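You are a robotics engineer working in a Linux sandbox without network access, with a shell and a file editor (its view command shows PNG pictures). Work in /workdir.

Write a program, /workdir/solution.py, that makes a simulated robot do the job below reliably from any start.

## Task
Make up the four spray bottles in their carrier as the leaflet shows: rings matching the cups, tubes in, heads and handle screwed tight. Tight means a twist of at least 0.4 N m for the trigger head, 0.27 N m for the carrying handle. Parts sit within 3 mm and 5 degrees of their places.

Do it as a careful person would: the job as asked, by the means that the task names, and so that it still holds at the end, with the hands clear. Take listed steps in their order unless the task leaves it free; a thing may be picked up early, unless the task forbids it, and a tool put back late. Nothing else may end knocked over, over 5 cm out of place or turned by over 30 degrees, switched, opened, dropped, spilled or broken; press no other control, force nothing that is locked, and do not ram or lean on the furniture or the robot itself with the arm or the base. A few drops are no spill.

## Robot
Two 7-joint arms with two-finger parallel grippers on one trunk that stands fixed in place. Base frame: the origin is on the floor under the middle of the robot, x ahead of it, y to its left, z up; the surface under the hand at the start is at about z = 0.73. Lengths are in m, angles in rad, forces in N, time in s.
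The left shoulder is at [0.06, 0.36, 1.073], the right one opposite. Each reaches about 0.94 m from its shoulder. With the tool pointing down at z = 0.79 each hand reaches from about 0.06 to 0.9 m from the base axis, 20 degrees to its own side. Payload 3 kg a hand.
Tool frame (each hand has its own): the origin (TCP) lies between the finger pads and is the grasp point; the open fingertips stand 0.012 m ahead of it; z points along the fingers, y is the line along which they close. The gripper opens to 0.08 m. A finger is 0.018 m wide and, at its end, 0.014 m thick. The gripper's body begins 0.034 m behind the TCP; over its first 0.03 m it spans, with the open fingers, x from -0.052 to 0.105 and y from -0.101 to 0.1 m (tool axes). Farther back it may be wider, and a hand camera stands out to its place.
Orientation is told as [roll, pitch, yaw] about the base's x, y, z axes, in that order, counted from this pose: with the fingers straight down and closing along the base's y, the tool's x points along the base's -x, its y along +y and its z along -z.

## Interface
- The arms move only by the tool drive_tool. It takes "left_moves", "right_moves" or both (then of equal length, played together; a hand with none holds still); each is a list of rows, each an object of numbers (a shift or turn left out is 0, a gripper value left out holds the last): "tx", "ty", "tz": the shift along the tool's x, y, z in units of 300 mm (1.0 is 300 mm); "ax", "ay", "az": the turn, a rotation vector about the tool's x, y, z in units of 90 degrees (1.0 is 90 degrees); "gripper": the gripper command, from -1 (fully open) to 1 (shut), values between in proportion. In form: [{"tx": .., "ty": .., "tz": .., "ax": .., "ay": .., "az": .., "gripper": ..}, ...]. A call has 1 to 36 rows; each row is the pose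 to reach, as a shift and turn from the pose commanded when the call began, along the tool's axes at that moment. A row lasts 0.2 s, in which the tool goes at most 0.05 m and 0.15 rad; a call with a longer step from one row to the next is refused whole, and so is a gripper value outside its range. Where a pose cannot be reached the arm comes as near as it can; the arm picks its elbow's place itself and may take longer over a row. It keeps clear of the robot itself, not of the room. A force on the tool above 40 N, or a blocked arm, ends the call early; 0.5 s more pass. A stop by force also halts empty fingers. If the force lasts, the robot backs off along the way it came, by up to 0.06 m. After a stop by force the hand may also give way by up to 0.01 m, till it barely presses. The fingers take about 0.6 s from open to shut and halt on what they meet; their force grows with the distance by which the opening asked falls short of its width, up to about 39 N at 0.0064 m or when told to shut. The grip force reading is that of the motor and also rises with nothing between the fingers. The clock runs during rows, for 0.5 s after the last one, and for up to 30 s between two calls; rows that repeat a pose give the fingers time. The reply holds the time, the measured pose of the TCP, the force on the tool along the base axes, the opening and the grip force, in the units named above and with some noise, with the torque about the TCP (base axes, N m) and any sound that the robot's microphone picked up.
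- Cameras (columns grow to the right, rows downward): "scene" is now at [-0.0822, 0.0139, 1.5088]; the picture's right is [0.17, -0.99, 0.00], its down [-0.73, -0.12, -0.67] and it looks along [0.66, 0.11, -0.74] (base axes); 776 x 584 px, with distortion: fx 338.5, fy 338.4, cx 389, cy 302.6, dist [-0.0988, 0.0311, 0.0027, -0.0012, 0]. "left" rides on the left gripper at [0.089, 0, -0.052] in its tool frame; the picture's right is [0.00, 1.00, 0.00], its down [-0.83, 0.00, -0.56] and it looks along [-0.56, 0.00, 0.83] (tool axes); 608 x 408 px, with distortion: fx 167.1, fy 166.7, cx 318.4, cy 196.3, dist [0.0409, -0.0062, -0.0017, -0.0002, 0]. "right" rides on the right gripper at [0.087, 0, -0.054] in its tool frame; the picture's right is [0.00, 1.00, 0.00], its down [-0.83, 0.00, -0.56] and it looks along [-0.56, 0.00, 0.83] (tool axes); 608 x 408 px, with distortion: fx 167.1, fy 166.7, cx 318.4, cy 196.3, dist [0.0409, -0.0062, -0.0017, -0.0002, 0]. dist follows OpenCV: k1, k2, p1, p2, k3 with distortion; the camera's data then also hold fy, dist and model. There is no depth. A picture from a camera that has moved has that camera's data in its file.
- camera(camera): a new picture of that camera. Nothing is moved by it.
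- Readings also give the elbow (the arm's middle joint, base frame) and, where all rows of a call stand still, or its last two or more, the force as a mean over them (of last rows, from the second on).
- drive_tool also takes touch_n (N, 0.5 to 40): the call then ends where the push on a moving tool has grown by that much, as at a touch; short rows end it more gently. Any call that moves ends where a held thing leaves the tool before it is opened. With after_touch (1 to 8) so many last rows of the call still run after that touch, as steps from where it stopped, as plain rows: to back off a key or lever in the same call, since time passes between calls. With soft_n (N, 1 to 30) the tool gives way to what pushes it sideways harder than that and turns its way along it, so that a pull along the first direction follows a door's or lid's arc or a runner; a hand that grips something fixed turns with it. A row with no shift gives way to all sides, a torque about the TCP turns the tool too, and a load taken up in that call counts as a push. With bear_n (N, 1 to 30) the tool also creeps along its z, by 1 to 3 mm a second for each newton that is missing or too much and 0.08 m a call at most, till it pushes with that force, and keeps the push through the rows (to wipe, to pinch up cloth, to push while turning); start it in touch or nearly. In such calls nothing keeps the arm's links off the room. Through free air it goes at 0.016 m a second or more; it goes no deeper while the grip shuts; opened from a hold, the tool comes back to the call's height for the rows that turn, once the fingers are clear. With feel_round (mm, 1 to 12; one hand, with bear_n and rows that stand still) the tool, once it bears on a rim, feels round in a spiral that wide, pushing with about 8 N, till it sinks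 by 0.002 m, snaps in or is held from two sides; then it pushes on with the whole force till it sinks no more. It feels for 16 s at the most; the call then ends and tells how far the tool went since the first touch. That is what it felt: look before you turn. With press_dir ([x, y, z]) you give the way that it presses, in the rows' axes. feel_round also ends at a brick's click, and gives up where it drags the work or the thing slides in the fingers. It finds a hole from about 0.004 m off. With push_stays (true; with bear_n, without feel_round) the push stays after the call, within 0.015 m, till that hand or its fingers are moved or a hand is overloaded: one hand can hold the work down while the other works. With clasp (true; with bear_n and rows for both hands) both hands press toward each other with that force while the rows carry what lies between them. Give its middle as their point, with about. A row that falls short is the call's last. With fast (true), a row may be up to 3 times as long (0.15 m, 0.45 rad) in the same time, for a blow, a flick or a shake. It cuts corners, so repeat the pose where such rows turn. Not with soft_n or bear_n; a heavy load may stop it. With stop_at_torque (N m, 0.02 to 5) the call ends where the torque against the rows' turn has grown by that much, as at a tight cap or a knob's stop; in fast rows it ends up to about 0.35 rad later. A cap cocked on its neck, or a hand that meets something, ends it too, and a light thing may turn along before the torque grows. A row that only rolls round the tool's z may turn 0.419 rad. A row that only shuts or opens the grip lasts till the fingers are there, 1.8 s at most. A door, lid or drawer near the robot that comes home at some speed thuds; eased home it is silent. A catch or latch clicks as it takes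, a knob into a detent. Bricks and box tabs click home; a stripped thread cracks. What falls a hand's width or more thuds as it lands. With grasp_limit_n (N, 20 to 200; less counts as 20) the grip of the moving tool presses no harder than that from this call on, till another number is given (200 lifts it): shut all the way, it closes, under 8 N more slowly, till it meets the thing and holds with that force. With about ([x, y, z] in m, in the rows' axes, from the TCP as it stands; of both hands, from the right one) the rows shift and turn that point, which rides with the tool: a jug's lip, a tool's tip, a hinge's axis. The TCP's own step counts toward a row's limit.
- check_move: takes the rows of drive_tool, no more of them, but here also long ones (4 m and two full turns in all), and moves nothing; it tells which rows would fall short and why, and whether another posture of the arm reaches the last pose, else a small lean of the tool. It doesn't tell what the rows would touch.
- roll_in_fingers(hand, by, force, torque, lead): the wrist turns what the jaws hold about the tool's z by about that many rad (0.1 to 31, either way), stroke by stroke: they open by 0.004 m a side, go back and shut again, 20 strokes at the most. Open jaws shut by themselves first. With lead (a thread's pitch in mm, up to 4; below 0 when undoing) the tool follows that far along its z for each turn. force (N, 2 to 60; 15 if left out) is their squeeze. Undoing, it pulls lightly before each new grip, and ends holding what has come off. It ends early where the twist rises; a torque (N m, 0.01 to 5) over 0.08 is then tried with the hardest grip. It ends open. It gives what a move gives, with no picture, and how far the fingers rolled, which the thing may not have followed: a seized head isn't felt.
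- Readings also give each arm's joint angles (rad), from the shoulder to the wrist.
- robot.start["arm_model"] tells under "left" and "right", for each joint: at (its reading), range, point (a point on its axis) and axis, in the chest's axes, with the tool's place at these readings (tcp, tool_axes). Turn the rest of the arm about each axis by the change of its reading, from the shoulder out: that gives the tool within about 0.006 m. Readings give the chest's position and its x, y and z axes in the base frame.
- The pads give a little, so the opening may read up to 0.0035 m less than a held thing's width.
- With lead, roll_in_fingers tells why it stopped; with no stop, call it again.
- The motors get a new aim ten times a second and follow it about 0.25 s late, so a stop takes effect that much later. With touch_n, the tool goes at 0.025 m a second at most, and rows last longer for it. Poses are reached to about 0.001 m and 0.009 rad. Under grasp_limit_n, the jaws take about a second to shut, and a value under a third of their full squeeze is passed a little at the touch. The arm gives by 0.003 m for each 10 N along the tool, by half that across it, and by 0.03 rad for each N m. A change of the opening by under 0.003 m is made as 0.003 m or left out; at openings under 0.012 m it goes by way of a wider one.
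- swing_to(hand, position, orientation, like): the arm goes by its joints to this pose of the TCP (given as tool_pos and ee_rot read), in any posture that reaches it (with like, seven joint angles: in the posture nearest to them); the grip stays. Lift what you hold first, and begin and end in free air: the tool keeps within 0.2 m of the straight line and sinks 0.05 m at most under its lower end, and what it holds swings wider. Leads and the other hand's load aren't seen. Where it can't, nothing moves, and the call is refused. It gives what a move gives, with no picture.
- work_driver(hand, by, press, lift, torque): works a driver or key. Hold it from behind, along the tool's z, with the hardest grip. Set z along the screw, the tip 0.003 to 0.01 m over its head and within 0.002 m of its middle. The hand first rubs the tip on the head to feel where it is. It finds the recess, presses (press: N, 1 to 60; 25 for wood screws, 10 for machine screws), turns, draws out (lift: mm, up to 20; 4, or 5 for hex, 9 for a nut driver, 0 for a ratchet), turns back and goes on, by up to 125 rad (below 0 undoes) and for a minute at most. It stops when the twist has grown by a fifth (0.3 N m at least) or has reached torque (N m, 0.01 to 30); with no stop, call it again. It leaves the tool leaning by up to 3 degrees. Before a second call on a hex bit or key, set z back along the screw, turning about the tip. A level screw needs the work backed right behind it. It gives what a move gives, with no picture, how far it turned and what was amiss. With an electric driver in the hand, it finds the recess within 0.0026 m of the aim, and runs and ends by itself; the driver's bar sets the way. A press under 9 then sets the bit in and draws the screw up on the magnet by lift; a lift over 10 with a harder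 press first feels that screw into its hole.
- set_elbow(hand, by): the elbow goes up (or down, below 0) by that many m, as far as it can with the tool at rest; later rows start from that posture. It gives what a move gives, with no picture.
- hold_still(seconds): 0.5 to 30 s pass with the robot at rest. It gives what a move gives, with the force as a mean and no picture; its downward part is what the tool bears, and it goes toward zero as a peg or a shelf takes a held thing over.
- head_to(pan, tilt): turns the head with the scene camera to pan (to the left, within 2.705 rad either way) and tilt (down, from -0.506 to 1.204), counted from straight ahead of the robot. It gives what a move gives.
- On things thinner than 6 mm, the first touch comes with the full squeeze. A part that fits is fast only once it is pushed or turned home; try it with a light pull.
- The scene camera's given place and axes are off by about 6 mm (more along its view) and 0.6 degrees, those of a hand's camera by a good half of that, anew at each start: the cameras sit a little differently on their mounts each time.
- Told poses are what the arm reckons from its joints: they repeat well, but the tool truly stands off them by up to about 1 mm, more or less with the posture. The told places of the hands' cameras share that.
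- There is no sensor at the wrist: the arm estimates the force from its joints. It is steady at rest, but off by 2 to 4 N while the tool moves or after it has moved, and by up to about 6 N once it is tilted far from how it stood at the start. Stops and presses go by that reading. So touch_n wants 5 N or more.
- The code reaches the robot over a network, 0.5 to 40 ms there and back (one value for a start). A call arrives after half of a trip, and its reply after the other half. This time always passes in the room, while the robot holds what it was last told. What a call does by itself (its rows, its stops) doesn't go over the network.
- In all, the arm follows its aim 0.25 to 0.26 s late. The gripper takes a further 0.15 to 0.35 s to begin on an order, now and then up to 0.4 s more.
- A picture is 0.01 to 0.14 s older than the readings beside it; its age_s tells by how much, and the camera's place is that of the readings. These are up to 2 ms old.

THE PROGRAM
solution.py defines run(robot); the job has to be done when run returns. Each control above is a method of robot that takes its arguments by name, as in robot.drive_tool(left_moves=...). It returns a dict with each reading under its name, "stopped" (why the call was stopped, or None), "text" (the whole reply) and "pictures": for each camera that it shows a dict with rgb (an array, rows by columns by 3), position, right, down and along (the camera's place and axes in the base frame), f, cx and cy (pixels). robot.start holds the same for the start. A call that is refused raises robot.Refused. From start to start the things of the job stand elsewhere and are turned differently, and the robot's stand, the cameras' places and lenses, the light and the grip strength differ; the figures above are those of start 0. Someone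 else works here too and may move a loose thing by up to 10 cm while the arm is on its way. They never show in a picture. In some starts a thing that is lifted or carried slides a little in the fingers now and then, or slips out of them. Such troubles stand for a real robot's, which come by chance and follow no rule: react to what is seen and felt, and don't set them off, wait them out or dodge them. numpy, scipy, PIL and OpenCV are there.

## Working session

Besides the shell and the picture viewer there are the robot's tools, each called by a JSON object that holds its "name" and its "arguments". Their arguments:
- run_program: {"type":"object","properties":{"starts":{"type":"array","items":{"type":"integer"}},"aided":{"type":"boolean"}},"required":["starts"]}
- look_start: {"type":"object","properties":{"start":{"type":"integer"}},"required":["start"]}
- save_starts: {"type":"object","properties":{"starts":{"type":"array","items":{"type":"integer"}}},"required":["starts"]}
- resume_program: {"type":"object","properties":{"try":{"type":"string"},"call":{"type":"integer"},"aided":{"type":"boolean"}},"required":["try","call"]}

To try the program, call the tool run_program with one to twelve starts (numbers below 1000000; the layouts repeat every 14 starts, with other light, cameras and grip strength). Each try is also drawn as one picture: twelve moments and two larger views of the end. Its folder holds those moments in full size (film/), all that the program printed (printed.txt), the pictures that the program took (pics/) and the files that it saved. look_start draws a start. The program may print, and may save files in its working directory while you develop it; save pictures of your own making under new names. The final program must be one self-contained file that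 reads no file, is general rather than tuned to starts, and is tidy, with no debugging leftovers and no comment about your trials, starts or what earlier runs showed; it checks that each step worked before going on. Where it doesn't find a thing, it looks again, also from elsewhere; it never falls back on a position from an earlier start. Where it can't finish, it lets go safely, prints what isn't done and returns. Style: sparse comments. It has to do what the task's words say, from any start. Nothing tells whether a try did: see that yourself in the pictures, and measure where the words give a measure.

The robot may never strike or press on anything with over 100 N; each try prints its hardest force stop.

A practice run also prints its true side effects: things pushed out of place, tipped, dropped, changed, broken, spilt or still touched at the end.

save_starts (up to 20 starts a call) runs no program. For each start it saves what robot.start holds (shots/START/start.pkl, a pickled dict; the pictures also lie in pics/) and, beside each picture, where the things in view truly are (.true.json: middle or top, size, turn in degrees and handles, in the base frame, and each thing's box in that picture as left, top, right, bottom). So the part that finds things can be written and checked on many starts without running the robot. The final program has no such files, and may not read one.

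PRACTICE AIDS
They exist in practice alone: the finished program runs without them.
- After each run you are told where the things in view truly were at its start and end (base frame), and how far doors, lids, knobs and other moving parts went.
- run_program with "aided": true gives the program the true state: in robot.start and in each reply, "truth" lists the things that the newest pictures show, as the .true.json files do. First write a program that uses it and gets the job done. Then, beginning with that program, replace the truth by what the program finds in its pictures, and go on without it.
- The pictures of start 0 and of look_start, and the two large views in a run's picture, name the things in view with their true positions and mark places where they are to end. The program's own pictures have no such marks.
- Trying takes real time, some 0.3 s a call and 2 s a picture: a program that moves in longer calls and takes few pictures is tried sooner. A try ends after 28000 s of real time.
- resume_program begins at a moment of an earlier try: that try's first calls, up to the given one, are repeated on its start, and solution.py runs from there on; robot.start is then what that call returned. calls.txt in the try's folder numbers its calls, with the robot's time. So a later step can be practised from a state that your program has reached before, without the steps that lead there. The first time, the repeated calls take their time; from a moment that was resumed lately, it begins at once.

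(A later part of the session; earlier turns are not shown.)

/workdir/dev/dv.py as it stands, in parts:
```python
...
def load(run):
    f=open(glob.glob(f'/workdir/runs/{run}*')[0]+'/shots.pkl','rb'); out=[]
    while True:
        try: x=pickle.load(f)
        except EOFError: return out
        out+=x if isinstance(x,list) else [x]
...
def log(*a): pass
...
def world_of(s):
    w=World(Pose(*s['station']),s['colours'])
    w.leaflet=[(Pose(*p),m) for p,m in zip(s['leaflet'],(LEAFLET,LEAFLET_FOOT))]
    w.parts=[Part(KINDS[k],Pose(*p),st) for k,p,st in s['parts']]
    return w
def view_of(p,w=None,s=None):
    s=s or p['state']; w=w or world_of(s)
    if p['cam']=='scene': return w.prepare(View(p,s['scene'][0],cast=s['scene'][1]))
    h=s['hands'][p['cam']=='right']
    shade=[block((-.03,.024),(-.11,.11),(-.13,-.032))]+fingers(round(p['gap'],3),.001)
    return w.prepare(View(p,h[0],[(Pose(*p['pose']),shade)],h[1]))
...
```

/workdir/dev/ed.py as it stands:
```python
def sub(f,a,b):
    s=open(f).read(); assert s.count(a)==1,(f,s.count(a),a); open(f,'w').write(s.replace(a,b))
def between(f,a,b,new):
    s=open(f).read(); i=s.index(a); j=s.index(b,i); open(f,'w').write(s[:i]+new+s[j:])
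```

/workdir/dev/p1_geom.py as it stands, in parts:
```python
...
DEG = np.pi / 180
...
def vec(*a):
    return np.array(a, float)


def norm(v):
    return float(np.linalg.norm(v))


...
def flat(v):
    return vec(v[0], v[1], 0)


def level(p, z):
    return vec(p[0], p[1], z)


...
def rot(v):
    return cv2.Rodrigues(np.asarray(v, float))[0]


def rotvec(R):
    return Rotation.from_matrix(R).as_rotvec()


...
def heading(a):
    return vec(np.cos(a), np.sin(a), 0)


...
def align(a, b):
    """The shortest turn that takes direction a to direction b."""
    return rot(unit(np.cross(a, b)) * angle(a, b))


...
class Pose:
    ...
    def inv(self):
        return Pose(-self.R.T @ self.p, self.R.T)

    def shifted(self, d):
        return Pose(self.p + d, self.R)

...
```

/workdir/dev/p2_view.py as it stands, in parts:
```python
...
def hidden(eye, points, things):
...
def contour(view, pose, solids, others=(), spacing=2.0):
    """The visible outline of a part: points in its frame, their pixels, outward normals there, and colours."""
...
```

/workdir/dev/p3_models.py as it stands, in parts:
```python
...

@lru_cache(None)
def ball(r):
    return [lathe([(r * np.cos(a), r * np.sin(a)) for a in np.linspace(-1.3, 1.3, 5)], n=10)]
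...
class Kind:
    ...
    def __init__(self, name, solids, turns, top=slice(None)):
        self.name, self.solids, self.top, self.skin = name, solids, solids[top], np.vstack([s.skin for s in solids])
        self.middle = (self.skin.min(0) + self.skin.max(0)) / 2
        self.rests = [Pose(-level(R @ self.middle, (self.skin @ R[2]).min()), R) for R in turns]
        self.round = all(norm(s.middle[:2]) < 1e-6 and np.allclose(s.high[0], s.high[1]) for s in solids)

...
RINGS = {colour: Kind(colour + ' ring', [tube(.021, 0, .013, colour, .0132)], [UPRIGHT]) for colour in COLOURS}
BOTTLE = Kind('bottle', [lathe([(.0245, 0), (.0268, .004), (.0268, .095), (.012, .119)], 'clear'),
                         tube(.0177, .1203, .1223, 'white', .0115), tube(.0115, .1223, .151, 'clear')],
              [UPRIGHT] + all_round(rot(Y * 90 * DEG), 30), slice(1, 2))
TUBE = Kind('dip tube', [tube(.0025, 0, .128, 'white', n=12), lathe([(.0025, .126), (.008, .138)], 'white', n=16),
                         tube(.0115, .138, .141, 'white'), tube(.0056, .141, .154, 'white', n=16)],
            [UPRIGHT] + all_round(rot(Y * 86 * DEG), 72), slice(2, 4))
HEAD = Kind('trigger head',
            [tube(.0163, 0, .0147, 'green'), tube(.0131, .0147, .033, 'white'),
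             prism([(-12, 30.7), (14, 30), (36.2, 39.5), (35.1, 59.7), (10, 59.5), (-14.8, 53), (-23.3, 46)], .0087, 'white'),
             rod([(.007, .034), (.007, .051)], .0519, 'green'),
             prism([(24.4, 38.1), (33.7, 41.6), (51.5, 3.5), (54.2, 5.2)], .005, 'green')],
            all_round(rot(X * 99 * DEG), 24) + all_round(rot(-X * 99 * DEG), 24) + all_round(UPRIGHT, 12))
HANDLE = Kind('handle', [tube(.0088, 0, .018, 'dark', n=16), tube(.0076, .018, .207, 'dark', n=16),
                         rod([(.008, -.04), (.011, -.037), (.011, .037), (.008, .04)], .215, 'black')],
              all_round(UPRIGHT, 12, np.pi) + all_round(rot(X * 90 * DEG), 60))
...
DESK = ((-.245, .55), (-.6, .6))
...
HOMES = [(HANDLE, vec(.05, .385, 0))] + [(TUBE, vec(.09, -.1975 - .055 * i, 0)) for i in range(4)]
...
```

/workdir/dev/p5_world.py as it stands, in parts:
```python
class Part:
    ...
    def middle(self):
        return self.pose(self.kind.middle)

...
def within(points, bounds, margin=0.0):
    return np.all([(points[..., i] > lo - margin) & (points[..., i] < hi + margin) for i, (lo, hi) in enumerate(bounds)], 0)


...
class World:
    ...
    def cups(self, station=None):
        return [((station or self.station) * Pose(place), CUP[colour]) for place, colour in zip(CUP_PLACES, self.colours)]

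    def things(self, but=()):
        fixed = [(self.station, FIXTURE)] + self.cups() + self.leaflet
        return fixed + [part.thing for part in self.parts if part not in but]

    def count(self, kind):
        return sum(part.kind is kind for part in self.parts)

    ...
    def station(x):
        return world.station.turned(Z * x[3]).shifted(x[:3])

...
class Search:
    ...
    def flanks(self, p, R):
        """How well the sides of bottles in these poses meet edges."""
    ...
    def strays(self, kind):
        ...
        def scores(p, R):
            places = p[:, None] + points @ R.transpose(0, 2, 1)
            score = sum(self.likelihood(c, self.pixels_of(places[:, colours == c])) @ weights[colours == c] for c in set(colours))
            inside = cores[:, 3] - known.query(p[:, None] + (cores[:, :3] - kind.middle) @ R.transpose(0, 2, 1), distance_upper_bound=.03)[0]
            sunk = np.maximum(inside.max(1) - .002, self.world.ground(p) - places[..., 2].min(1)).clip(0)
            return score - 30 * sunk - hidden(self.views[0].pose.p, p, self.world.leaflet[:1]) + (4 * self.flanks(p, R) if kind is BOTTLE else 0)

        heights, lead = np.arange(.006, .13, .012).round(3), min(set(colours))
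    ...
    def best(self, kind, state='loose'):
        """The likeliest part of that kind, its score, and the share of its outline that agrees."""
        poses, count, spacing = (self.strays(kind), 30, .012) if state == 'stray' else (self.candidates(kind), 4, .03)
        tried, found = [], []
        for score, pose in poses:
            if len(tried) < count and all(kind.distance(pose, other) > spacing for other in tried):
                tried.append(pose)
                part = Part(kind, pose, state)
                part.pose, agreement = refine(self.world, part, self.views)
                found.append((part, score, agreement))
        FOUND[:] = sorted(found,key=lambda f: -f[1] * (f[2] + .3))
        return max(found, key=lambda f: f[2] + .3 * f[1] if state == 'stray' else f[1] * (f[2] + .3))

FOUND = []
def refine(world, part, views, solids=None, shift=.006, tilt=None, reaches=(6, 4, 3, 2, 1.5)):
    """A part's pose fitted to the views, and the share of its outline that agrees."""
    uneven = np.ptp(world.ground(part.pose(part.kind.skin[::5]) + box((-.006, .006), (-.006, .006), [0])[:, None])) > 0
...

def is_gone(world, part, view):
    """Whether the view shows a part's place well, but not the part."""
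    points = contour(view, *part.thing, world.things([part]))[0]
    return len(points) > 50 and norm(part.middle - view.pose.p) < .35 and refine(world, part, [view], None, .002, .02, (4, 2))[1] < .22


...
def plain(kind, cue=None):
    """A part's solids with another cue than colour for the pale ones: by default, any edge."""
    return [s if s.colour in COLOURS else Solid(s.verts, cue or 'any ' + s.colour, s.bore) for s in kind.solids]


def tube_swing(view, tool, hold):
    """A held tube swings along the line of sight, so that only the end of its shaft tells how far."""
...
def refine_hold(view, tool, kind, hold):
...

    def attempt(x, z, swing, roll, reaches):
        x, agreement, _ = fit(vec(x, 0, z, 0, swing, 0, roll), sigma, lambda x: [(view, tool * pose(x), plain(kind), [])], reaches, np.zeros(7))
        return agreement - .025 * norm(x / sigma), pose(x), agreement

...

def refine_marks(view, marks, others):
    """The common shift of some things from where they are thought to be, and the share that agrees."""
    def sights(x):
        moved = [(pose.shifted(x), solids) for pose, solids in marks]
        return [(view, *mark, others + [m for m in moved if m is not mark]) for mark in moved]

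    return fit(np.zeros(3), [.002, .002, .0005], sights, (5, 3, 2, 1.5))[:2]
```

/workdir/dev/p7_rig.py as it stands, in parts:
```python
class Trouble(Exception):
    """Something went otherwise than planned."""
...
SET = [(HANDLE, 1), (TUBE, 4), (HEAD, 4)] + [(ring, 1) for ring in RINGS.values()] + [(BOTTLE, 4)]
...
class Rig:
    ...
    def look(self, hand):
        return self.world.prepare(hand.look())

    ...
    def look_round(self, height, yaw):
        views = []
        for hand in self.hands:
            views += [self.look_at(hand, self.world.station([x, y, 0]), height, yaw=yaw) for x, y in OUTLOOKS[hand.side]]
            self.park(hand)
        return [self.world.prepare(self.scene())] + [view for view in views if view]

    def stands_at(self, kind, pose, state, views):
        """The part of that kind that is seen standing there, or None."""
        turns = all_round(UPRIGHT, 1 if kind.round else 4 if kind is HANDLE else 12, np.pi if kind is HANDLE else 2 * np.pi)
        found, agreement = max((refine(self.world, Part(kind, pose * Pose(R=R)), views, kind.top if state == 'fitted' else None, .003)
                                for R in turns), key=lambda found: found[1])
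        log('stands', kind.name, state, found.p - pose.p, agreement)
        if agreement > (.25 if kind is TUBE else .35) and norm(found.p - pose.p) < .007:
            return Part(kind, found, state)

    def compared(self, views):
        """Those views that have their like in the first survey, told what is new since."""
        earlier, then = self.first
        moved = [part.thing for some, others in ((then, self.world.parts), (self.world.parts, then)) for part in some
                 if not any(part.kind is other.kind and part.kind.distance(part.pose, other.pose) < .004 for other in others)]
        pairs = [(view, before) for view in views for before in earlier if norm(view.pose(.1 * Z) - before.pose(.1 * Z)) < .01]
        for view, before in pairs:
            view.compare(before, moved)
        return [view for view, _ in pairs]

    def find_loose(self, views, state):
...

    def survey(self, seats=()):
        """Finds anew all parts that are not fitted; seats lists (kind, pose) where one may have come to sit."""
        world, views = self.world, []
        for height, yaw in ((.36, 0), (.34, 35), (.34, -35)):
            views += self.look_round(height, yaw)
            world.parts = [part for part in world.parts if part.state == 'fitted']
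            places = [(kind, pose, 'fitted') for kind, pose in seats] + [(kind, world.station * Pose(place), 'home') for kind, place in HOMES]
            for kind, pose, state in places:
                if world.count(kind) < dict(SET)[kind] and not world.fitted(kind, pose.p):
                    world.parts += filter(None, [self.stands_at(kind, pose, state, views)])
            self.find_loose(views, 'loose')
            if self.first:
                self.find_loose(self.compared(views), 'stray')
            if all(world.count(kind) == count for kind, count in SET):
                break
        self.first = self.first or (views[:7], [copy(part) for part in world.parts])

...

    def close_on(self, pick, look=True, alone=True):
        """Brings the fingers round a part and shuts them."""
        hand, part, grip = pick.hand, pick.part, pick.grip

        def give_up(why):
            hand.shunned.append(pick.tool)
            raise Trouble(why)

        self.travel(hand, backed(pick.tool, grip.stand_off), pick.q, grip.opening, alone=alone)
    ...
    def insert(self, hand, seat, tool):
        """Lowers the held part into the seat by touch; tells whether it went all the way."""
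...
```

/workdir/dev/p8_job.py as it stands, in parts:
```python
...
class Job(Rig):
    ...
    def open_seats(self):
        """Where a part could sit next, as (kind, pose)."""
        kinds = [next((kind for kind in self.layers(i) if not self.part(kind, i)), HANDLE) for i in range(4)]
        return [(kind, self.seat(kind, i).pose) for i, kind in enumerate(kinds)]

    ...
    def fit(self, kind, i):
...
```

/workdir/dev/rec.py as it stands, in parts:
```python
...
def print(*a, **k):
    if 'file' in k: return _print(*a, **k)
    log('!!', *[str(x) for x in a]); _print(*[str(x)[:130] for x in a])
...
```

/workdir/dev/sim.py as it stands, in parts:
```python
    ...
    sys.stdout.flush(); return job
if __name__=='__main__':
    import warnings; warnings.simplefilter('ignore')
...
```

View /workdir/dev/a.png

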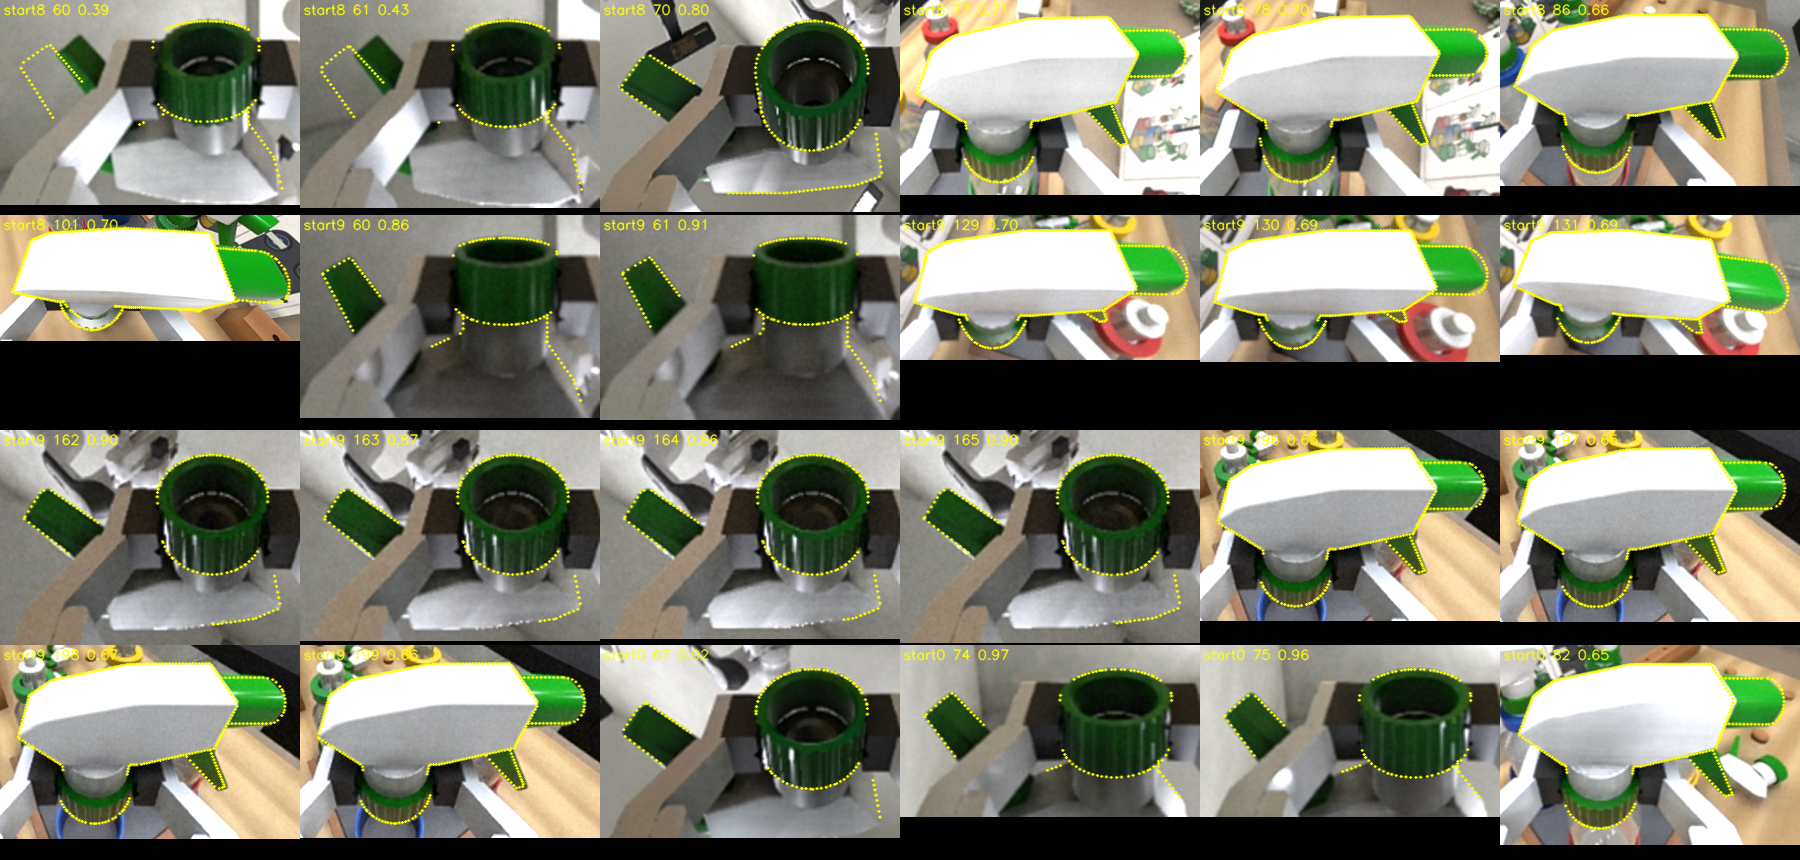

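```bash
cd /workdir/runs; for r in 023_start3 023_start8 024_start0 024_start3 024_start5 024_start8 024_start9; do echo -n "$r: "; grep "=== step.* fit\|\] insert" $r/log.txt | sed 's/.*=== step [0-9]* fit \(....\).*/|\1/; s/.*\] insert \([-0-9.e]*\) .*/\1/' | awk '{ if ($1 ~ /^\|/) printf " %s",$1; else printf " %d",$1*1000 }' | cut -c1-420; echo; done; grep -h "\] marks" 024_start{0,8,9}/log.txt | awk '{print $NF}' | sort -n | tr '\n' ' ' | cut -c1-700; cat /tmp/c.txt
```

```text
023_start3:  |hand -4 |hand 9 9 9 9 9 9 9 9 8 8 8 8 8 8 0

023_start8:  |hand 0

024_start0:  |bott 1 |bott 1 |bott 1 |bott |bott 0 |blue 1 |gree 1 |red 2 |yell 1 |dip 0 |dip -1 |dip 0 |dip -1 |trig 0 |trig 6 0 |trig 0 |trig |trig 1 |hand 1

024_start3:  |bott 1 |bott 0 |bott 24 |bott 0 |blue 0 |gree 0 |red 28 0 |yell |yell 27 28 0 |dip |dip |dip |dip |dip |dip |dip |dip

024_start5:  |bott 2 |bott 39 |bott 37 30 36 36 31 31 37 33 28 28 27 27 27 27 28 28 28 28 28 27 27 27 26 26 26 26 27 27 27 28 27 27 27 27 |bott |bott |bott 29 39 40 39 39 38 39 39 40 40 28 25 40 40 39 39 39 39 24 38 39 39 39 39 38 38 37 36 36 36 37 37 38 38 |bott |bott

024_start8:  |bott 0 |bott 0 |bott -1 |bott 0 |blue 1 |gree 1 |red |red 1 |yell 1 |dip 0 |dip 0 |dip 0 |dip 0 |trig 5 |trig 1 |trig 8 0 |trig 0 |trig |trig 1 |hand 0

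024_start9:  |bott 0 |bott |bott 0 |bott -1 |bott 0 |blue 0 |gree 0 |red 0 |yell 0 |dip 2 |dip 0 |dip 0 |dip 0 |trig 7 7 7 8 7 7 2 |trig |trig |trig -10 -10 -9 -10 -9 -10 -9 -10 -10 -9 -10 -10 -10 -10 -10 -10 -10 -9 -9 |trig |trig -10 -10 -9 -10 -10 -9 -9 -10 -10 -10 -10 -9 -9 -9 -9 -9 -9 -10 -9 -9 -10 -9 -9 -9 -9 -9 -9 -9 -9 -10 -10 -9 -9 -9 |trig |trig -10 -10 -9 -10 -10 -9 -9 -10 -10 -11 -11 -9 -10 -10 -9 -10 -9 -9 -9 -10 -10

0.0 0.0 0.0 0.0 0.0 0.0 0.0 0.0 0.0 0.0 0.0 0.0 0.0968 0.1154 0.1307 0.1548 0.3387 0.3839 0.4667 0.4686 0.4746 0.4824 0.4968 0.5437 0.5781 0.6029 0.6364 0.6412 0.6693 0.6704 0.6763 0.6799 0.6861 0.7031 0.7059 0.7092 0.7812 0.7937 0.7975 0.8095 0.8154 0.8197 0.8387 0.8438 0.8453 0.8525 0.8548 0.8667 0.8667 0.8726 0.873 0.8903 0.9016 0.9286 0.9467 0.9524 0.9531 0.9545 0.9552 0.96 0.96 0.9667 0.9714 0.9853 1.0 
```

```bash
cd /workdir/dev; cat > z5.py <<'E'
from dv import *
import warnings; warnings.simplefilter('ignore')
def surveys(sh):
    last=-99
    for i,p in enumerate(sh):
        if p['cam']=='scene' and i>8 and p.get('state'):
            j=i
            while j>i-6 and sh[j-1]['cam']!='scene' and sh[j-1]['pose'][0][2]>.98: j-=1
            if i-j>=4: yield i,sh[j:i+1]
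def variants(kind,state):
    top=kind.top if state=='fitted' else kind.solids; sl=kind.solids.index(top[0])
    out={'col':top,'plain':plain(kind)[sl:sl+len(top)]}
    if kind is BOTTLE: out['neck']=plain(kind)[1:]
    if kind is TUBE and state=='home': out['top']=plain(kind)[1:]
    return out
if __name__=='__main__':
  res=[]
  for run in sys.argv[1].split(','):
    sh=load(run); seen=set()
    for i,pics in surveys(sh):
        s=pics[-1]['state']; key=tuple(sorted((k,st) for k,_,st in s['parts'] if st!='loose'))
        if key in seen or not pics[-1]['truth']: continue
        seen.add(key); w=world_of(s); views=[view_of(p,w,s) for p in pics]
        T=[x for p in pics for x in p['truth'] or []]
        def present(kind,pose):
            nm=kind.name.split()[-1]; m=pose(kind.middle) if kind is not HEAD else pose.p+Z*.03
            return any(nm in x['name'] and norm(vec(*x['centre'])-m)<(.03 if kind is HEAD else .015) for x in T)
        fitted=[p for p in w.parts if p.state=='fitted']
        cands=[(k,w.station*Pose(pl),'home',fitted) for k,pl in HOMES[1:]]
        for c,(cup,_) in enumerate(w.cups()):
            L=[(k,cup*Pose(Z*z)) for k,z in ((BOTTLE,0),(RINGS[w.colours[c]],.1205),(TUBE,.012),(HEAD,.144))]
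            n=sum(present(*l) for l in L)
            for j in {max(n-1,0),min(n,3)}:
                cands.append((*L[j],'fitted',[p for p in fitted if norm(flat(p.pose.p-cup.p))>.02]+[Part(*l,'fitted') for l in L[:j]]))
        for kind,pose,state,parts in cands:
            if kind is HEAD or kind in RINGS.values(): continue
            w.parts=parts; r={}
            for name,solids in variants(kind,state).items():
                P,ag=refine(w,Part(kind,pose),views,solids,.003); r[name]=ag
            res.append((kind.name,state,present(kind,pose),r,run,i))
  pickle.dump(res,open('/tmp/z5.pkl','wb'))
  for key in sorted({r[:3] for r in res}):
    rs=[r for r in res if r[:3]==key]
    for name in rs[0][3]:
        v=np.sort([r[3][name] for r in rs]); print(key,name,len(v),v[:4].round(2),np.median(v).round(2),v[-4:].round(2))
E
time python3 z5.py 024_start0,024_start2,024_start3,024_start5,024_start8,024_start9,023_start3,023_start8,022_start3,022_start8; cat /tmp/c.txt | sed 's/np.float64//'
```

```text
('bottle', 'fitted', False) col 76 [0. 0. 0. 0.] 0.03 [0.1  0.1  0.11 0.11]
('bottle', 'fitted', False) plain 76 [0.19 0.27 0.27 0.29] 0.38 [0.45 0.48 0.49 0.5 ]
('bottle', 'fitted', False) neck 76 [0.24 0.27 0.29 0.29] 0.38 [0.48 0.5  0.51 0.54]
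('bottle', 'fitted', True) col 17 [0.15 0.22 0.26 0.27] 0.38 [0.64 0.67 0.81 0.83]
('bottle', 'fitted', True) plain 17 [0.7  0.75 0.78 0.79] 0.82 [0.9  0.91 0.92 0.92]
('bottle', 'fitted', True) neck 17 [0.7  0.76 0.79 0.79] 0.84 [0.86 0.86 0.86 0.9 ]
('dip tube', 'fitted', False) col 13 [0. 0. 0. 0.] 0.08 [0.13 0.14 0.15 0.19]
('dip tube', 'fitted', False) plain 13 [0.45 0.46 0.48 0.51] 0.54 [0.56 0.57 0.58 0.6 ]
('dip tube', 'fitted', True) col 12 [0.36 0.46 0.46 0.47] 0.51 [0.53 0.61 0.61 0.68]
('dip tube', 'fitted', True) plain 12 [0.69 0.7  0.7  0.71] 0.75 [0.8  0.81 0.84 0.85]
('dip tube', 'home', False) col 24 [0. 0. 0. 0.] 0.0 [0.04 0.04 0.08 0.09]
('dip tube', 'home', False) plain 24 [0.13 0.14 0.14 0.15] 0.25 [0.35 0.36 0.37 0.39]
('dip tube', 'home', False) top 24 [0. 0. 0. 0.] 0.22 [0.31 0.32 0.34 0.42]
('dip tube', 'home', True) col 104 [0.14 0.15 0.15 0.24] 0.52 [0.77 0.81 0.81 0.82]
('dip tube', 'home', True) plain 104 [0.69 0.7  0.72 0.76] 0.87 [0.97 0.98 0.98 0.99]
('dip tube', 'home', True) top 104 [0.73 0.73 0.74 0.75] 0.87 [0.97 0.98 0.98 0.98]
L13 t1637 cpu77 worst(0.03, 'left', '') {'fit': 544, 'run_down': 308, 'tighten': 339, 'aim_nozzle': 129, 'screw_handle': 225}
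      t101 drop bottle [-0.06  0.35  0.03] [-0.9 -0.4  0. ]
      t101 fit: bottle at the blue cup: the bottle slipped out of the fingers
real	1m11.868s
user	1m10.333s
sys	0m0.815s
```

```bash
cd /workdir/dev; cat > z6.py <<'E'
from dv import *
import re,warnings; warnings.simplefilter('ignore')
def confirms(run):
    sh=load(run); d=glob.glob(f'/workdir/runs/{run}*')[0]
    for line in open(d+'/log.txt'):
        m=re.match(r'\[\d+ p(\d+) t\d+\] confirm ([a-z ]+) \[([^\]]*)\] \[([^\]]*)\]',line)
        if m:
            p=sh[int(m[1])-1]; w=world_of(p['state']); mid=np.array(m[3].split(),float)-np.array(m[4].split(),float)
            part=min((x for x in w.parts if x.kind.name==m[2]),key=lambda x:norm(x.middle-mid))
            T=[x for x in p['truth'] or [] if m[2].split()[-1] in x['name'] and norm(vec(*x['centre'])-part.middle)<.025]
            yield int(m[1])-1,p,w,part,T and min(T,key=lambda x:norm(vec(*x['centre'])-part.middle))
if __name__=='__main__':
  res=[]; rng=np.random.default_rng(0)
  for run in sys.argv[1].split(','):
    for i,p,w,part,T in confirms(run):
        if not p['truth']: continue
        v=view_of(p,w); kind=part.kind; top=kind.top if part.state=='fitted' else kind.solids; sl=kind.solids.index(top[0]); R=(10,7,5,3,2,1.5)
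        def both(part):
            a=refine(w,part,[v],top,.004,.03,R); b=refine(w,part,[v],plain(kind)[sl:sl+len(top)],.004,.03,R); return a,b
        a,b=both(part); err=lambda f: norm(flat(f[0](kind.middle)-T['centre']))*1e3 if T else np.nan
        nm=(kind.name.split()[-1],part.state if part.state!='loose' else 'up' if part.upright else 'lying')
        res.append((nm,bool(T),a[1],b[1],err(a),err(b),run,i))
        if part.state=='loose':
            keep=part.pose
            for _ in range(20):
                part.pose=keep.shifted(heading(rng.uniform(0,7))*rng.uniform(.06,.1))
                if all(norm(flat(o.middle-part.middle))>.07 for o in w.parts if o is not part) and len(contour(v,*part.thing,w.things([part]))[0])>40:
                    a,b=both(part); res.append((nm,False,a[1],b[1],np.nan,np.nan,run,i)); break
  pickle.dump(res,open('/tmp/z6.pkl','wb'))
  for key in sorted({r[:2] for r in res}):
    rs=np.array([r[2:6] for r in res if r[:2]==key]); f=lambda v:'%s %.2f %s'%(np.sort(v)[:2].round(2),np.median(v),np.sort(v)[-2:].round(2))
    print(*key[0],key[1],len(rs),'col',f(rs[:,0]),'plain',f(rs[:,1]),'mean',f(rs[:,:2].mean(1)),*(['err %.1f %.1f | %.1f %.1f'%(np.mean(rs[:,2]),np.max(rs[:,2]),np.mean(rs[:,3]),np.max(rs[:,3]))] if key[1] else []))
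E
time python3 z6.py 024_start0,024_start2,024_start3,024_start5,024_start8,024_start9,023_start3,023_start8,022_start3,022_start8; cat /tmp/c.txt | sed 's/np.float64//' | tail -n +4
```

```text
bottle fitted True 19 col [0.27 0.28] 0.64 [0.9  0.91] plain [0.68 0.83] 0.92 [0.97 0.98] mean [0.56 0.57] 0.79 [0.91 0.92] err 1.2 3.4 | 1.2 4.1
bottle lying False 6 col [0.   0.02] 0.09 [0.12 0.13] plain [0.14 0.17] 0.24 [0.37 0.49] mean [0.09 0.13] 0.18 [0.22 0.24]
bottle lying True 6 col [0.5  0.56] 0.65 [0.69 0.73] plain [0.77 0.81] 0.86 [0.89 0.95] mean [0.7  0.71] 0.74 [0.75 0.84] err 1.2 2.1 | 1.2 2.1
bottle stray True 1 col [0.3] 0.30 [0.3] plain [0.85] 0.85 [0.85] mean [0.58] 0.58 [0.58] err 4.7 4.7 | 1.7 1.7
bottle up False 23 col [0. 0.] 0.00 [0.13 0.14] plain [0.14 0.15] 0.36 [0.47 0.49] mean [0.07 0.09] 0.19 [0.26 0.31]
bottle up True 23 col [0.46 0.49] 0.66 [0.81 0.94] plain [0.72 0.74] 0.86 [0.92 0.92] mean [0.63 0.64] 0.76 [0.84 0.84] err 0.9 1.6 | 1.0 1.6
handle fitted False 43 col [0.   0.36] 0.67 [0.79 0.81] plain [0.37 0.46] 0.94 [0.99 0.99] mean [0.18 0.43] 0.81 [0.87 0.89]
handle fitted True 8 col [0.66 0.66] 0.70 [0.71 0.72] plain [0.91 0.91] 0.94 [0.97 0.98] mean [0.79 0.79] 0.81 [0.84 0.85] err 0.5 0.9 | 0.4 0.8
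handle home False 6 col [0.85 0.97] 0.97 [0.98 1.  ] plain [0.91 0.95] 0.96 [0.97 0.98] mean [0.88 0.96] 0.97 [0.97 0.99]
handle stray False 3 col [0.74 0.8 ] 0.80 [0.8  0.82] plain [0.91 0.92] 0.92 [0.92 0.95] mean [0.84 0.86] 0.86 [0.86 0.87]
handle up False 8 col [0.   0.04] 0.07 [0.1 0.1] plain [0.19 0.29] 0.43 [0.47 0.48] mean [0.13 0.17] 0.26 [0.27 0.29]
head fitted False 1 col [0.] 0.00 [0.] plain [0.2] 0.20 [0.2] mean [0.1] 0.10 [0.1]
head fitted True 52 col [0.36 0.42] 0.59 [0.74 0.74] plain [0.56 0.61] 0.74 [0.89 0.93] mean [0.5  0.52] 0.67 [0.78 0.79] err 1.0 2.1 | 1.0 2.1
head lying False 18 col [0. 0.] 0.00 [0.04 0.08] plain [0. 0.] 0.13 [0.24 0.33] mean [0. 0.] 0.06 [0.15 0.17]
head lying True 18 col [0.48 0.51] 0.72 [0.93 0.96] plain [0.47 0.67] 0.83 [0.97 0.98] mean [0.49 0.61] 0.78 [0.94 0.96] err 1.1 1.9 | 1.0 1.7
ring fitted True 16 col [0.43 0.46] 0.79 [0.84 0.85] plain [0.43 0.46] 0.79 [0.84 0.85] mean [0.43 0.46] 0.79 [0.84 0.85] err 1.3 2.0 | 1.3 2.0
ring up False 17 col [0. 0.] 0.00 [0. 0.] plain [0. 0.] 0.00 [0. 0.] mean [0. 0.] 0.00 [0. 0.]
ring up True 17 col [0.72 0.8 ] 0.91 [0.96 0.96] plain [0.72 0.8 ] 0.91 [0.96 0.96] mean [0.72 0.8 ] 0.91 [0.96 0.96] err 1.0 1.6 | 1.0 1.6
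tube fitted True 12 col [0.52 0.52] 0.69 [0.79 0.82] plain [0.6  0.63] 0.71 [0.81 0.86] mean [0.57 0.58] 0.71 [0.8  0.81] err 0.9 2.3 | 1.0 2.4
tube home True 20 col [0.16 0.18] 0.42 [0.8  0.83] plain [0.63 0.7 ] 0.80 [0.88 0.88] mean [0.4  0.44] 0.57 [0.83 0.85] err 1.9 5.6 | 1.4 3.9
L3 t1561 cpu72 worst((0.0206), 'left', 'fit bottle 2') {'fit': 509, 'run_down': 303, 'tighten': 324, 'aim_nozzle': 104, 'screw_handle': 227}
      t1079 drop trigger head [-0.02 -0.28  0.01] [ 1.  -0.3 -0.2]
      t1079 fit: trigger head at the yellow cup: the trigger head slipped out of the fingers
real	0m23.349s
user	0m22.414s
sys	0m0.707s
```

```bash
cd /workdir/runs; grep "!!" 02[0-4]*/log.txt | grep -v "blocked\|not done" | sed 's/log.txt:.*!! [a-z ]*: / /; s/ at the [a-z]* cup//' | sort | uniq -c | cut -c1-170; cat /tmp/c.txt | sed 's/np.float64//' | tail -n +7
```

```text
      1 021_start10/ it failed time and again
      1 021_start10/ the bottle slipped out of the fingers
      5 021_start10/ the fingers met something on their way to the trigger head
      2 021_start10/ the left hand finds no way
      3 021_start10/ the trigger head can not be put in place as it is held
      1 021_start11/ it failed time and again
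      5 021_start11/ no dip tube is to be seen
      2 021_start11/ the dip tube does not go into its place
      2 021_start11/ the left hand finds no way
      1 021_start4/ it failed time and again
      6 021_start4/ no hand can take the dip tube
      1 021_start4/ the dip tube does not go into its place
      1 021_start8/ it failed time and again
      6 021_start8/ the right hand finds no way
      1 021_start9/ it failed time and again
      2 021_start9/ no hand can take the dip tube
      1 021_start9/ the bottle slipped out of the fingers
      2 021_start9/ the dip tube does not go into its place
      1 021_start9/ the green ring slipped out of the fingers
      4 021_start9/ the left hand finds no way
      1 022_start3/ the left hand was stopped: out of reach
      2 022_start8/ handle: no hand can take one
      5 022_start8/ handle: the handle is not where it should be
      1 022_start8/ handle: the handle slipped out of the fingers
      1 022_start8/ handle: the left hand was stopped: stopped in row 1 (left hand): the force on the tool passed its limit at 50 N (the readings
      1 023_start3/ handle: the handle is not where it should be
      1 023_start3/ handle: the right hand was stopped: stopped in row 12 (right hand): the force on the tool passed its limit at 40 N (
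      1 023_start3/log.txt:[512 p53 t890] !! done
      1 023_start8/log.txt:[461 p27 t792] !! done
      1 024_start0/ bottle: the bottle is not where it should be
      1 024_start0/ bottle: the left hand finds no way
      1 024_start0/ trigger head: the right hand finds no way
      1 024_start0/log.txt:[1302 p169 t2352] !! done
      8 024_start2/ bottle: no hand can take one
      1 024_start2/ bottle: the bottle slipped out of the fingers
      1 024_start3/ bottle: the bottle slipped out of the fingers
      8 024_start3/ dip tube: the dip tube is not where it should be
      1 024_start3/ yellow ring: the left hand finds no way
      2 024_start5/ bottle: no hand can take one
      1 024_start5/ bottle: the bottle can not be put in place as it is held
      2 024_start5/ bottle: the bottle does not go into its place
      1 024_start5/ bottle: the bottle is not where it should be
      1 024_start5/ bottle: the bottle slipped out of the fingers
      1 024_start5/ bottle: the left hand was stopped: stopped in row 3 (left hand): the force on the tool passed its limit at 4
      1 024_start8/ red ring: the red ring slipped out of the fingers
      1 024_start8/ trigger head: the trigger head can not be put in place as it is held
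      1 024_start8/log.txt:[989 p120 t1888] !! done
      1 024_start9/ bottle: the bottle slipped out of the fingers
      4 024_start9/ trigger head: the fingers met something on their way to the trigger head
      1 024_start9/ trigger head: the trigger head can not be put in place as it is held
      2 024_start9/ trigger head: the trigger head does not go into its place
      1 024_start9/ trigger head: the trigger head is not where it should be
L14 t265 cpu58 worst(0.03, 'left', '') {'fit': 66}
      t131 fit: bottle at the red cup: no hand can take one
      t150 fit: bottle at the red cup: no hand can take one
      t169 fit: bottle at the red cup: no hand can take one
      t188 fit: bottle at the red cup: no hand can take one
      t207 fit: bottle at the red cup: no hand can take one
      t226 fit: bottle at the red cup: no hand can take one
      t245 fit: bottle at the red cup: no hand can take one
      t265 fit: bottle at the red cup: no hand can take one
      t265 not done: fit: bottle at the red cup; fit: blue ring at the blue cup; fit: green ring at the green cup; fit: red ring at the red cup; fit: yellow ring at the yellow 
```

```bash
cd /workdir/runs; for r in 024_start0 024_start8; do grep "=== step.*tighten\|\] twist" $r/log.txt | sed 's/.*=== step.*/|/; s/.*\] twist \([-0-9.]*\) \([-0-9.e]*\) .*/\1 \2/' | awk '{ if ($1=="|") printf "\n"; else printf " %d:%.2f",$1,$2 }'; done; echo; for r in 024_start0 024_start8 023_start8; do grep "\] handle" $r/log.txt | tail -16 | awk '{for(i=1;i<=NF;i++) if($i=="handle") a=$(i+1); printf " %d:%.2f",a,$(NF-2)}'; echo; done; grep "\] stroke" 024_start8/log.txt | cut -c1-150 | head -12;  grep "turn grip" 024_start8/log.txt | cut -d' ' -f6- | tr '\n' ';'
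```

```text
 -17:-0.07 -21:0.64 -25:0.67 -1:-0.33 -5:0.72 -9:0.73 -13:0.54 -17:0.28 -21:0.23 -25:0.21 -1:-0.29 -5:0.53 -9:0.84
 -13:-0.14 -17:0.69 -21:0.71 -25:0.86
 -11:-0.07 -15:0.43 -19:0.79
 -1:-0.06 -5:0.41 -9:0.47 -13:0.44 -17:0.97
 -3:0.03 -7:0.83
 -2:-0.01 -6:0.68 -10:0.78
 -2:0.07 -6:0.79
 -3:-0.15 -7:0.66 -11:0.85
 -13:-0.16 -17:0.59 -21:0.54 -25:0.65 -2:-0.11 -6:0.73 -10:0.72 -14:0.56 -18:0.81
 -18:-0.12 -22:0.51 -26:0.77
 -13:0.07 -17:0.76
 -7:0.01 -11:0.66 -15:0.68 -19:0.97
 -12:-0.20 -16:0.47 -20:0.43 -24:0.69 -1:-0.18 -5:0.80
 -200:0.20 -180:-0.06 -180:-0.21 -180:0.20 -180:0.08 -180:-0.07 -180:-0.01 -148:-0.28 -150:0.32 -152:0.33 -161:0.08 -163:0.75 -165:0.99
 -180:-0.05 -180:-0.03 -180:-0.27 -180:-0.04 -180:-0.18 -180:0.04 -180:-0.25 -169:-0.18 -171:0.29 -173:0.28 -179:0.36 -2:-0.17 -4:0.47 -6:0.84
 180:-0.15 360:-0.23 540:-0.23 720:0.00 910:0.00 1210:0.31 1400:-0.20 1580:0.00 1770:0.00
[417 p73 t648] stroke 310.0 0.0029 [-1.2 -0.2  8. ] [ 0.18 -0.04  0.11] 0.0175
[420 p73 t667] stroke 620.0 0.0054 [-0.9  0.   8. ] [ 0.03 -0.01  0.07] 0.0175
[423 p73 t687] stroke 930.0 0.0062 [-0.1 -0.7 13.4] [0.33 0.35 0.14] 0.0175
[510 p81 t861] stroke 310.0 0.0024 [-0.9 -2.8 10.6] [-0.1   0.36 -0.04] 0.0175
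[513 p81 t880] stroke 620.0 0.0054 [-2.1 -5.   9.6] [-0.17  0.14 -0.15] 0.0175
[516 p81 t900] stroke 930.0 0.0063 [-2.5 -4.2 13. ] [-0.2   0.3  -0.34] 0.0175
[607 p89 t1090] stroke 310.0 0.0026 [-1.   3.2  9.4] [0.45 0.13 0.1 ] 0.0175
[610 p89 t1109] stroke 620.0 0.0051 [-0.9  2.5 10.6] [ 0.57 -0.04  0.06] 0.0175
[613 p89 t1128] stroke 930.0 0.0059 [-1.6  5.  11.8] [ 0.33 -0.13  0.02] 0.0175
[758 p104 t1403] stroke 310.0 0.0028 [ 1.5 -3.6  8.1] [ 0.07 -0.08 -0.14] 0.0175
[761 p104 t1423] stroke 620.0 0.0053 [ 0.3 -2.6  8.9] [-0.27  0.29 -0.15] 0.0175
[764 p104 t1442] stroke 930.0 0.0063 [ 0.  -2.2 10.6] [ 0.    0.13 -0.1 ] 0.0175
left 0 -190.0 120.0;left 0 -180.0 130.0;left 0 -270.0 40.0;right 0 -90.0 220.0;right 0 -180.0 130.0;right 0 -170.0 140.0;right 0 -180.0 130.0;left 0 -90.0 220.0;right 0 0.0 310.0;left 0 -300.0 10.0;right 0 -220.0 90.0;right 0 -180.0 130.0;right 0 -170.0 140.0;right 0 -180.0 130.0;right 0 -180.0 140.0;right 0 -180.0 140.0;right 0 -180.0 140.0;right 0 -180.0 140.0;right 0 -180.0 140.0;right 0 -180.0 140.0;right 0 -180.0 140.0;right 0 -180.0 130.0;right 0 -180.0 130.0;
```

```bash
cd /workdir/dev; cat > e3.py <<'E'
from ed import *
sub('p3_models.py',"self.name, self.solids, self.top, self.skin = name, solids, solids[top], np.vstack","self.name, self.solids, self.top, self.skin = name, solids, top, np.vstack")
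sub('p5_world.py',"""            return score - 30 * sunk - hidden(self.views[0].pose.p, p, self.world.leaflet[:1]) + (4 * self.flanks(p, R) if kind is BOTTLE else 0)
""","""            unseen = hidden(self.views[0].pose.p, p, self.world.leaflet[:1]) | ~within(self.world.station.inv()(p), DESK, .01)
            return score - 30 * sunk - 3 * unseen + (4 * self.flanks(p, R) if kind is BOTTLE else 0)
""")
sub('p5_world.py',"        FOUND[:] = sorted(found,key=lambda f: -f[1] * (f[2] + .3))\n","")
sub('p5_world.py',"\nFOUND = []\n","\n\n")
between('p5_world.py','def is_gone(','@lru_cache(None)\ndef plain','''def verify(world, part, views, shift, tilt=None, reaches=(6, 4, 3, 2, 1.5)):
    """As refine, by colours and by plain edges too, since pale parts may not stand out."""
    shown = part.kind.top if part.state == 'fitted' else slice(None)
    (one, by_colour), (other, by_edges) = (refine(world, part, views, solids[shown], shift, tilt, reaches)
                                           for solids in (part.kind.solids, plain(part.kind)))
    return one if by_colour > .5 else other, (by_colour + by_edges) / 2


def is_gone(world, part, view):
    """Whether the view shows a part's place well, but not the part."""
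    points = contour(view, *part.thing, world.things([part]))[0]
    return len(points) > 50 and norm(part.middle - view.pose.p) < .35 and verify(world, part, [view], .002, .02, (4, 2))[1] < .27


''')
between('p5_world.py',"    def attempt(x, z, swing, roll, reaches):","def refine_marks",'''    def attempt(x, z, swing, roll, reaches, spread=sigma):
        x, agreement, _ = fit(vec(x, 0, z, 0, swing, 0, roll), spread, lambda x: [(view, tool * pose(x), plain(kind), [])], reaches, np.zeros(7))
        return agreement - .025 * min(norm(x / sigma), 4 + norm(x / spread)), pose(x), agreement

    swings = (0,) if kind is TUBE else (0, .07, -.07)
    slides, rolls = ((0, .003, -.003), (0, .04, -.04, .08, -.08)) if by_bar else ((0,), (0,))
    tries = [attempt(0, 0, 0, 0, (7, 5, 3, 2, 1.5))] + [attempt(*start, (3, 2, 1.5)) for start in product(slides, (0, .003), swings, rolls)]
    if max(found[2] for found in tries) < .6:
        rolls = (0,) if kind.round or by_bar else (0, .3, -.3)
        tries += [attempt(x, z, 3.5 * swing, roll, (9, 7, 5, 3, 2, 1.5), sigma * (2, 1, 2, 2, 3, 2, 5))
                  for (x, z), swing, roll in product(((0, 0), (0, .007), (.006, 0), (-.006, 0)), swings, rolls)]
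    _, found, agreement = max(tries, key=lambda found: found[0])
    if kind is TUBE and abs(hold.z[2]) > .7:
        found = Pose(R=rot(Y * tube_swing(view, tool, found))) * found
    return found, agreement


''')
between('p7_rig.py',"        found, agreement = max((refine(self.world, Part(kind, pose * Pose(R=R))","    def compared",'''        found, agreement = max((verify(self.world, Part(kind, pose * Pose(R=R), state), views, .003) for R in turns), key=lambda found: found[1])
        log('stands', kind.name, state, found.p - pose.p, agreement)
        if agreement > (.46 if state == 'fitted' and kind is not BOTTLE else .36) and norm(found.p - pose.p) < .007:
            return Part(kind, found, state)

''')
between('p7_rig.py',"    def survey(self, seats=()):","    def close_on",'''    def survey(self, open_seats=list):
        """Finds all parts anew, but for those screwed on and those under them; open_seats() lists (kind, pose) where one may have come to sit."""
        world, views = self.world, []
        for height, yaw in ((.36, 0), (.34, 35), (.34, -35)):
            views += self.look_round(height, yaw)
            world.parts = [part for part in world.parts if part.state == 'fitted']
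            for part in world.parts[::-1]:
                world.parts.remove(part)
                covered = any(other.middle[2] > part.middle[2] + .003 for other in world.parts if norm(flat(other.pose.p - part.pose.p)) < .012)
                if part.done or covered or self.stands_at(part.kind, part.pose, 'fitted', views):
                    world.parts.insert(0, part)
            places = [(kind, pose, 'fitted') for kind, pose in open_seats()] + [(kind, world.station * Pose(place), 'home') for kind, place in HOMES]
            for kind, pose, state in places:
                if world.count(kind) < dict(SET)[kind] and not world.fitted(kind, pose.p):
                    world.parts += filter(None, [self.stands_at(kind, pose, state, views)])
            self.find_loose(views, 'loose')
            if self.first:
                self.find_loose(self.compared(views), 'stray')
            if all(world.count(kind) == count for kind, count in SET):
                break
        self.first = self.first or (views[:7], [copy(part) for part in world.parts])

    def confirm(self, hand, part):
        """Looks at a part from where the hand is and corrects its pose; at a first try, also sees that its neighbours are still there."""
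        world, view = self.world, self.look(hand)
        pose, agreement = verify(world, part, [view], .004, .03, (10, 7, 5, 3, 2, 1.5))
        log('confirm', part.kind.name, pose(part.kind.middle), pose(part.kind.middle) - part.middle, rotvec(pose.R @ part.pose.R.T) / DEG, agreement)
        if agreement < .34 or part.state == 'fitted' and norm(pose.p - part.pose.p) > .007:
            if not part.done:
                world.parts.remove(part)
            raise Trouble(f'the {part.kind.name} is not where it should be')
        on_stud = part.kind is HANDLE and part.state == 'fitted'
        part.pose = Pose(level(world.station.p, pose.p[2]), align(pose.z, Z) @ pose.R) if on_stud else pose
        for other in world.parts if self.wary else ():
            if other.state == 'loose' and other is not part and is_gone(world, other, view):
                raise Trouble(f'a {other.kind.name} has been moved')
        return view

''')
sub('p7_rig.py',"""                covered = any(other.middle[2] > part.middle[2] + .003 for other in world.parts if norm(flat(other.pose.p - part.pose.p)) < .012)
""","""                covered = any(other.top > part.top - .025 * (part.kind is BOTTLE) for other in world.parts if norm(flat(other.pose.p - part.pose.p)) < .012)
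""")
E
python3 e3.py; grep -n "covered" p7_rig.py
```

```text
190:                covered = any(other.top > part.top - .025 * (part.kind is BOTTLE) for other in world.parts if norm(flat(other.pose.p - part.pose.p)) < .012)
191:                if part.done or covered or self.stands_at(part.kind, part.pose, 'fitted', views):
```

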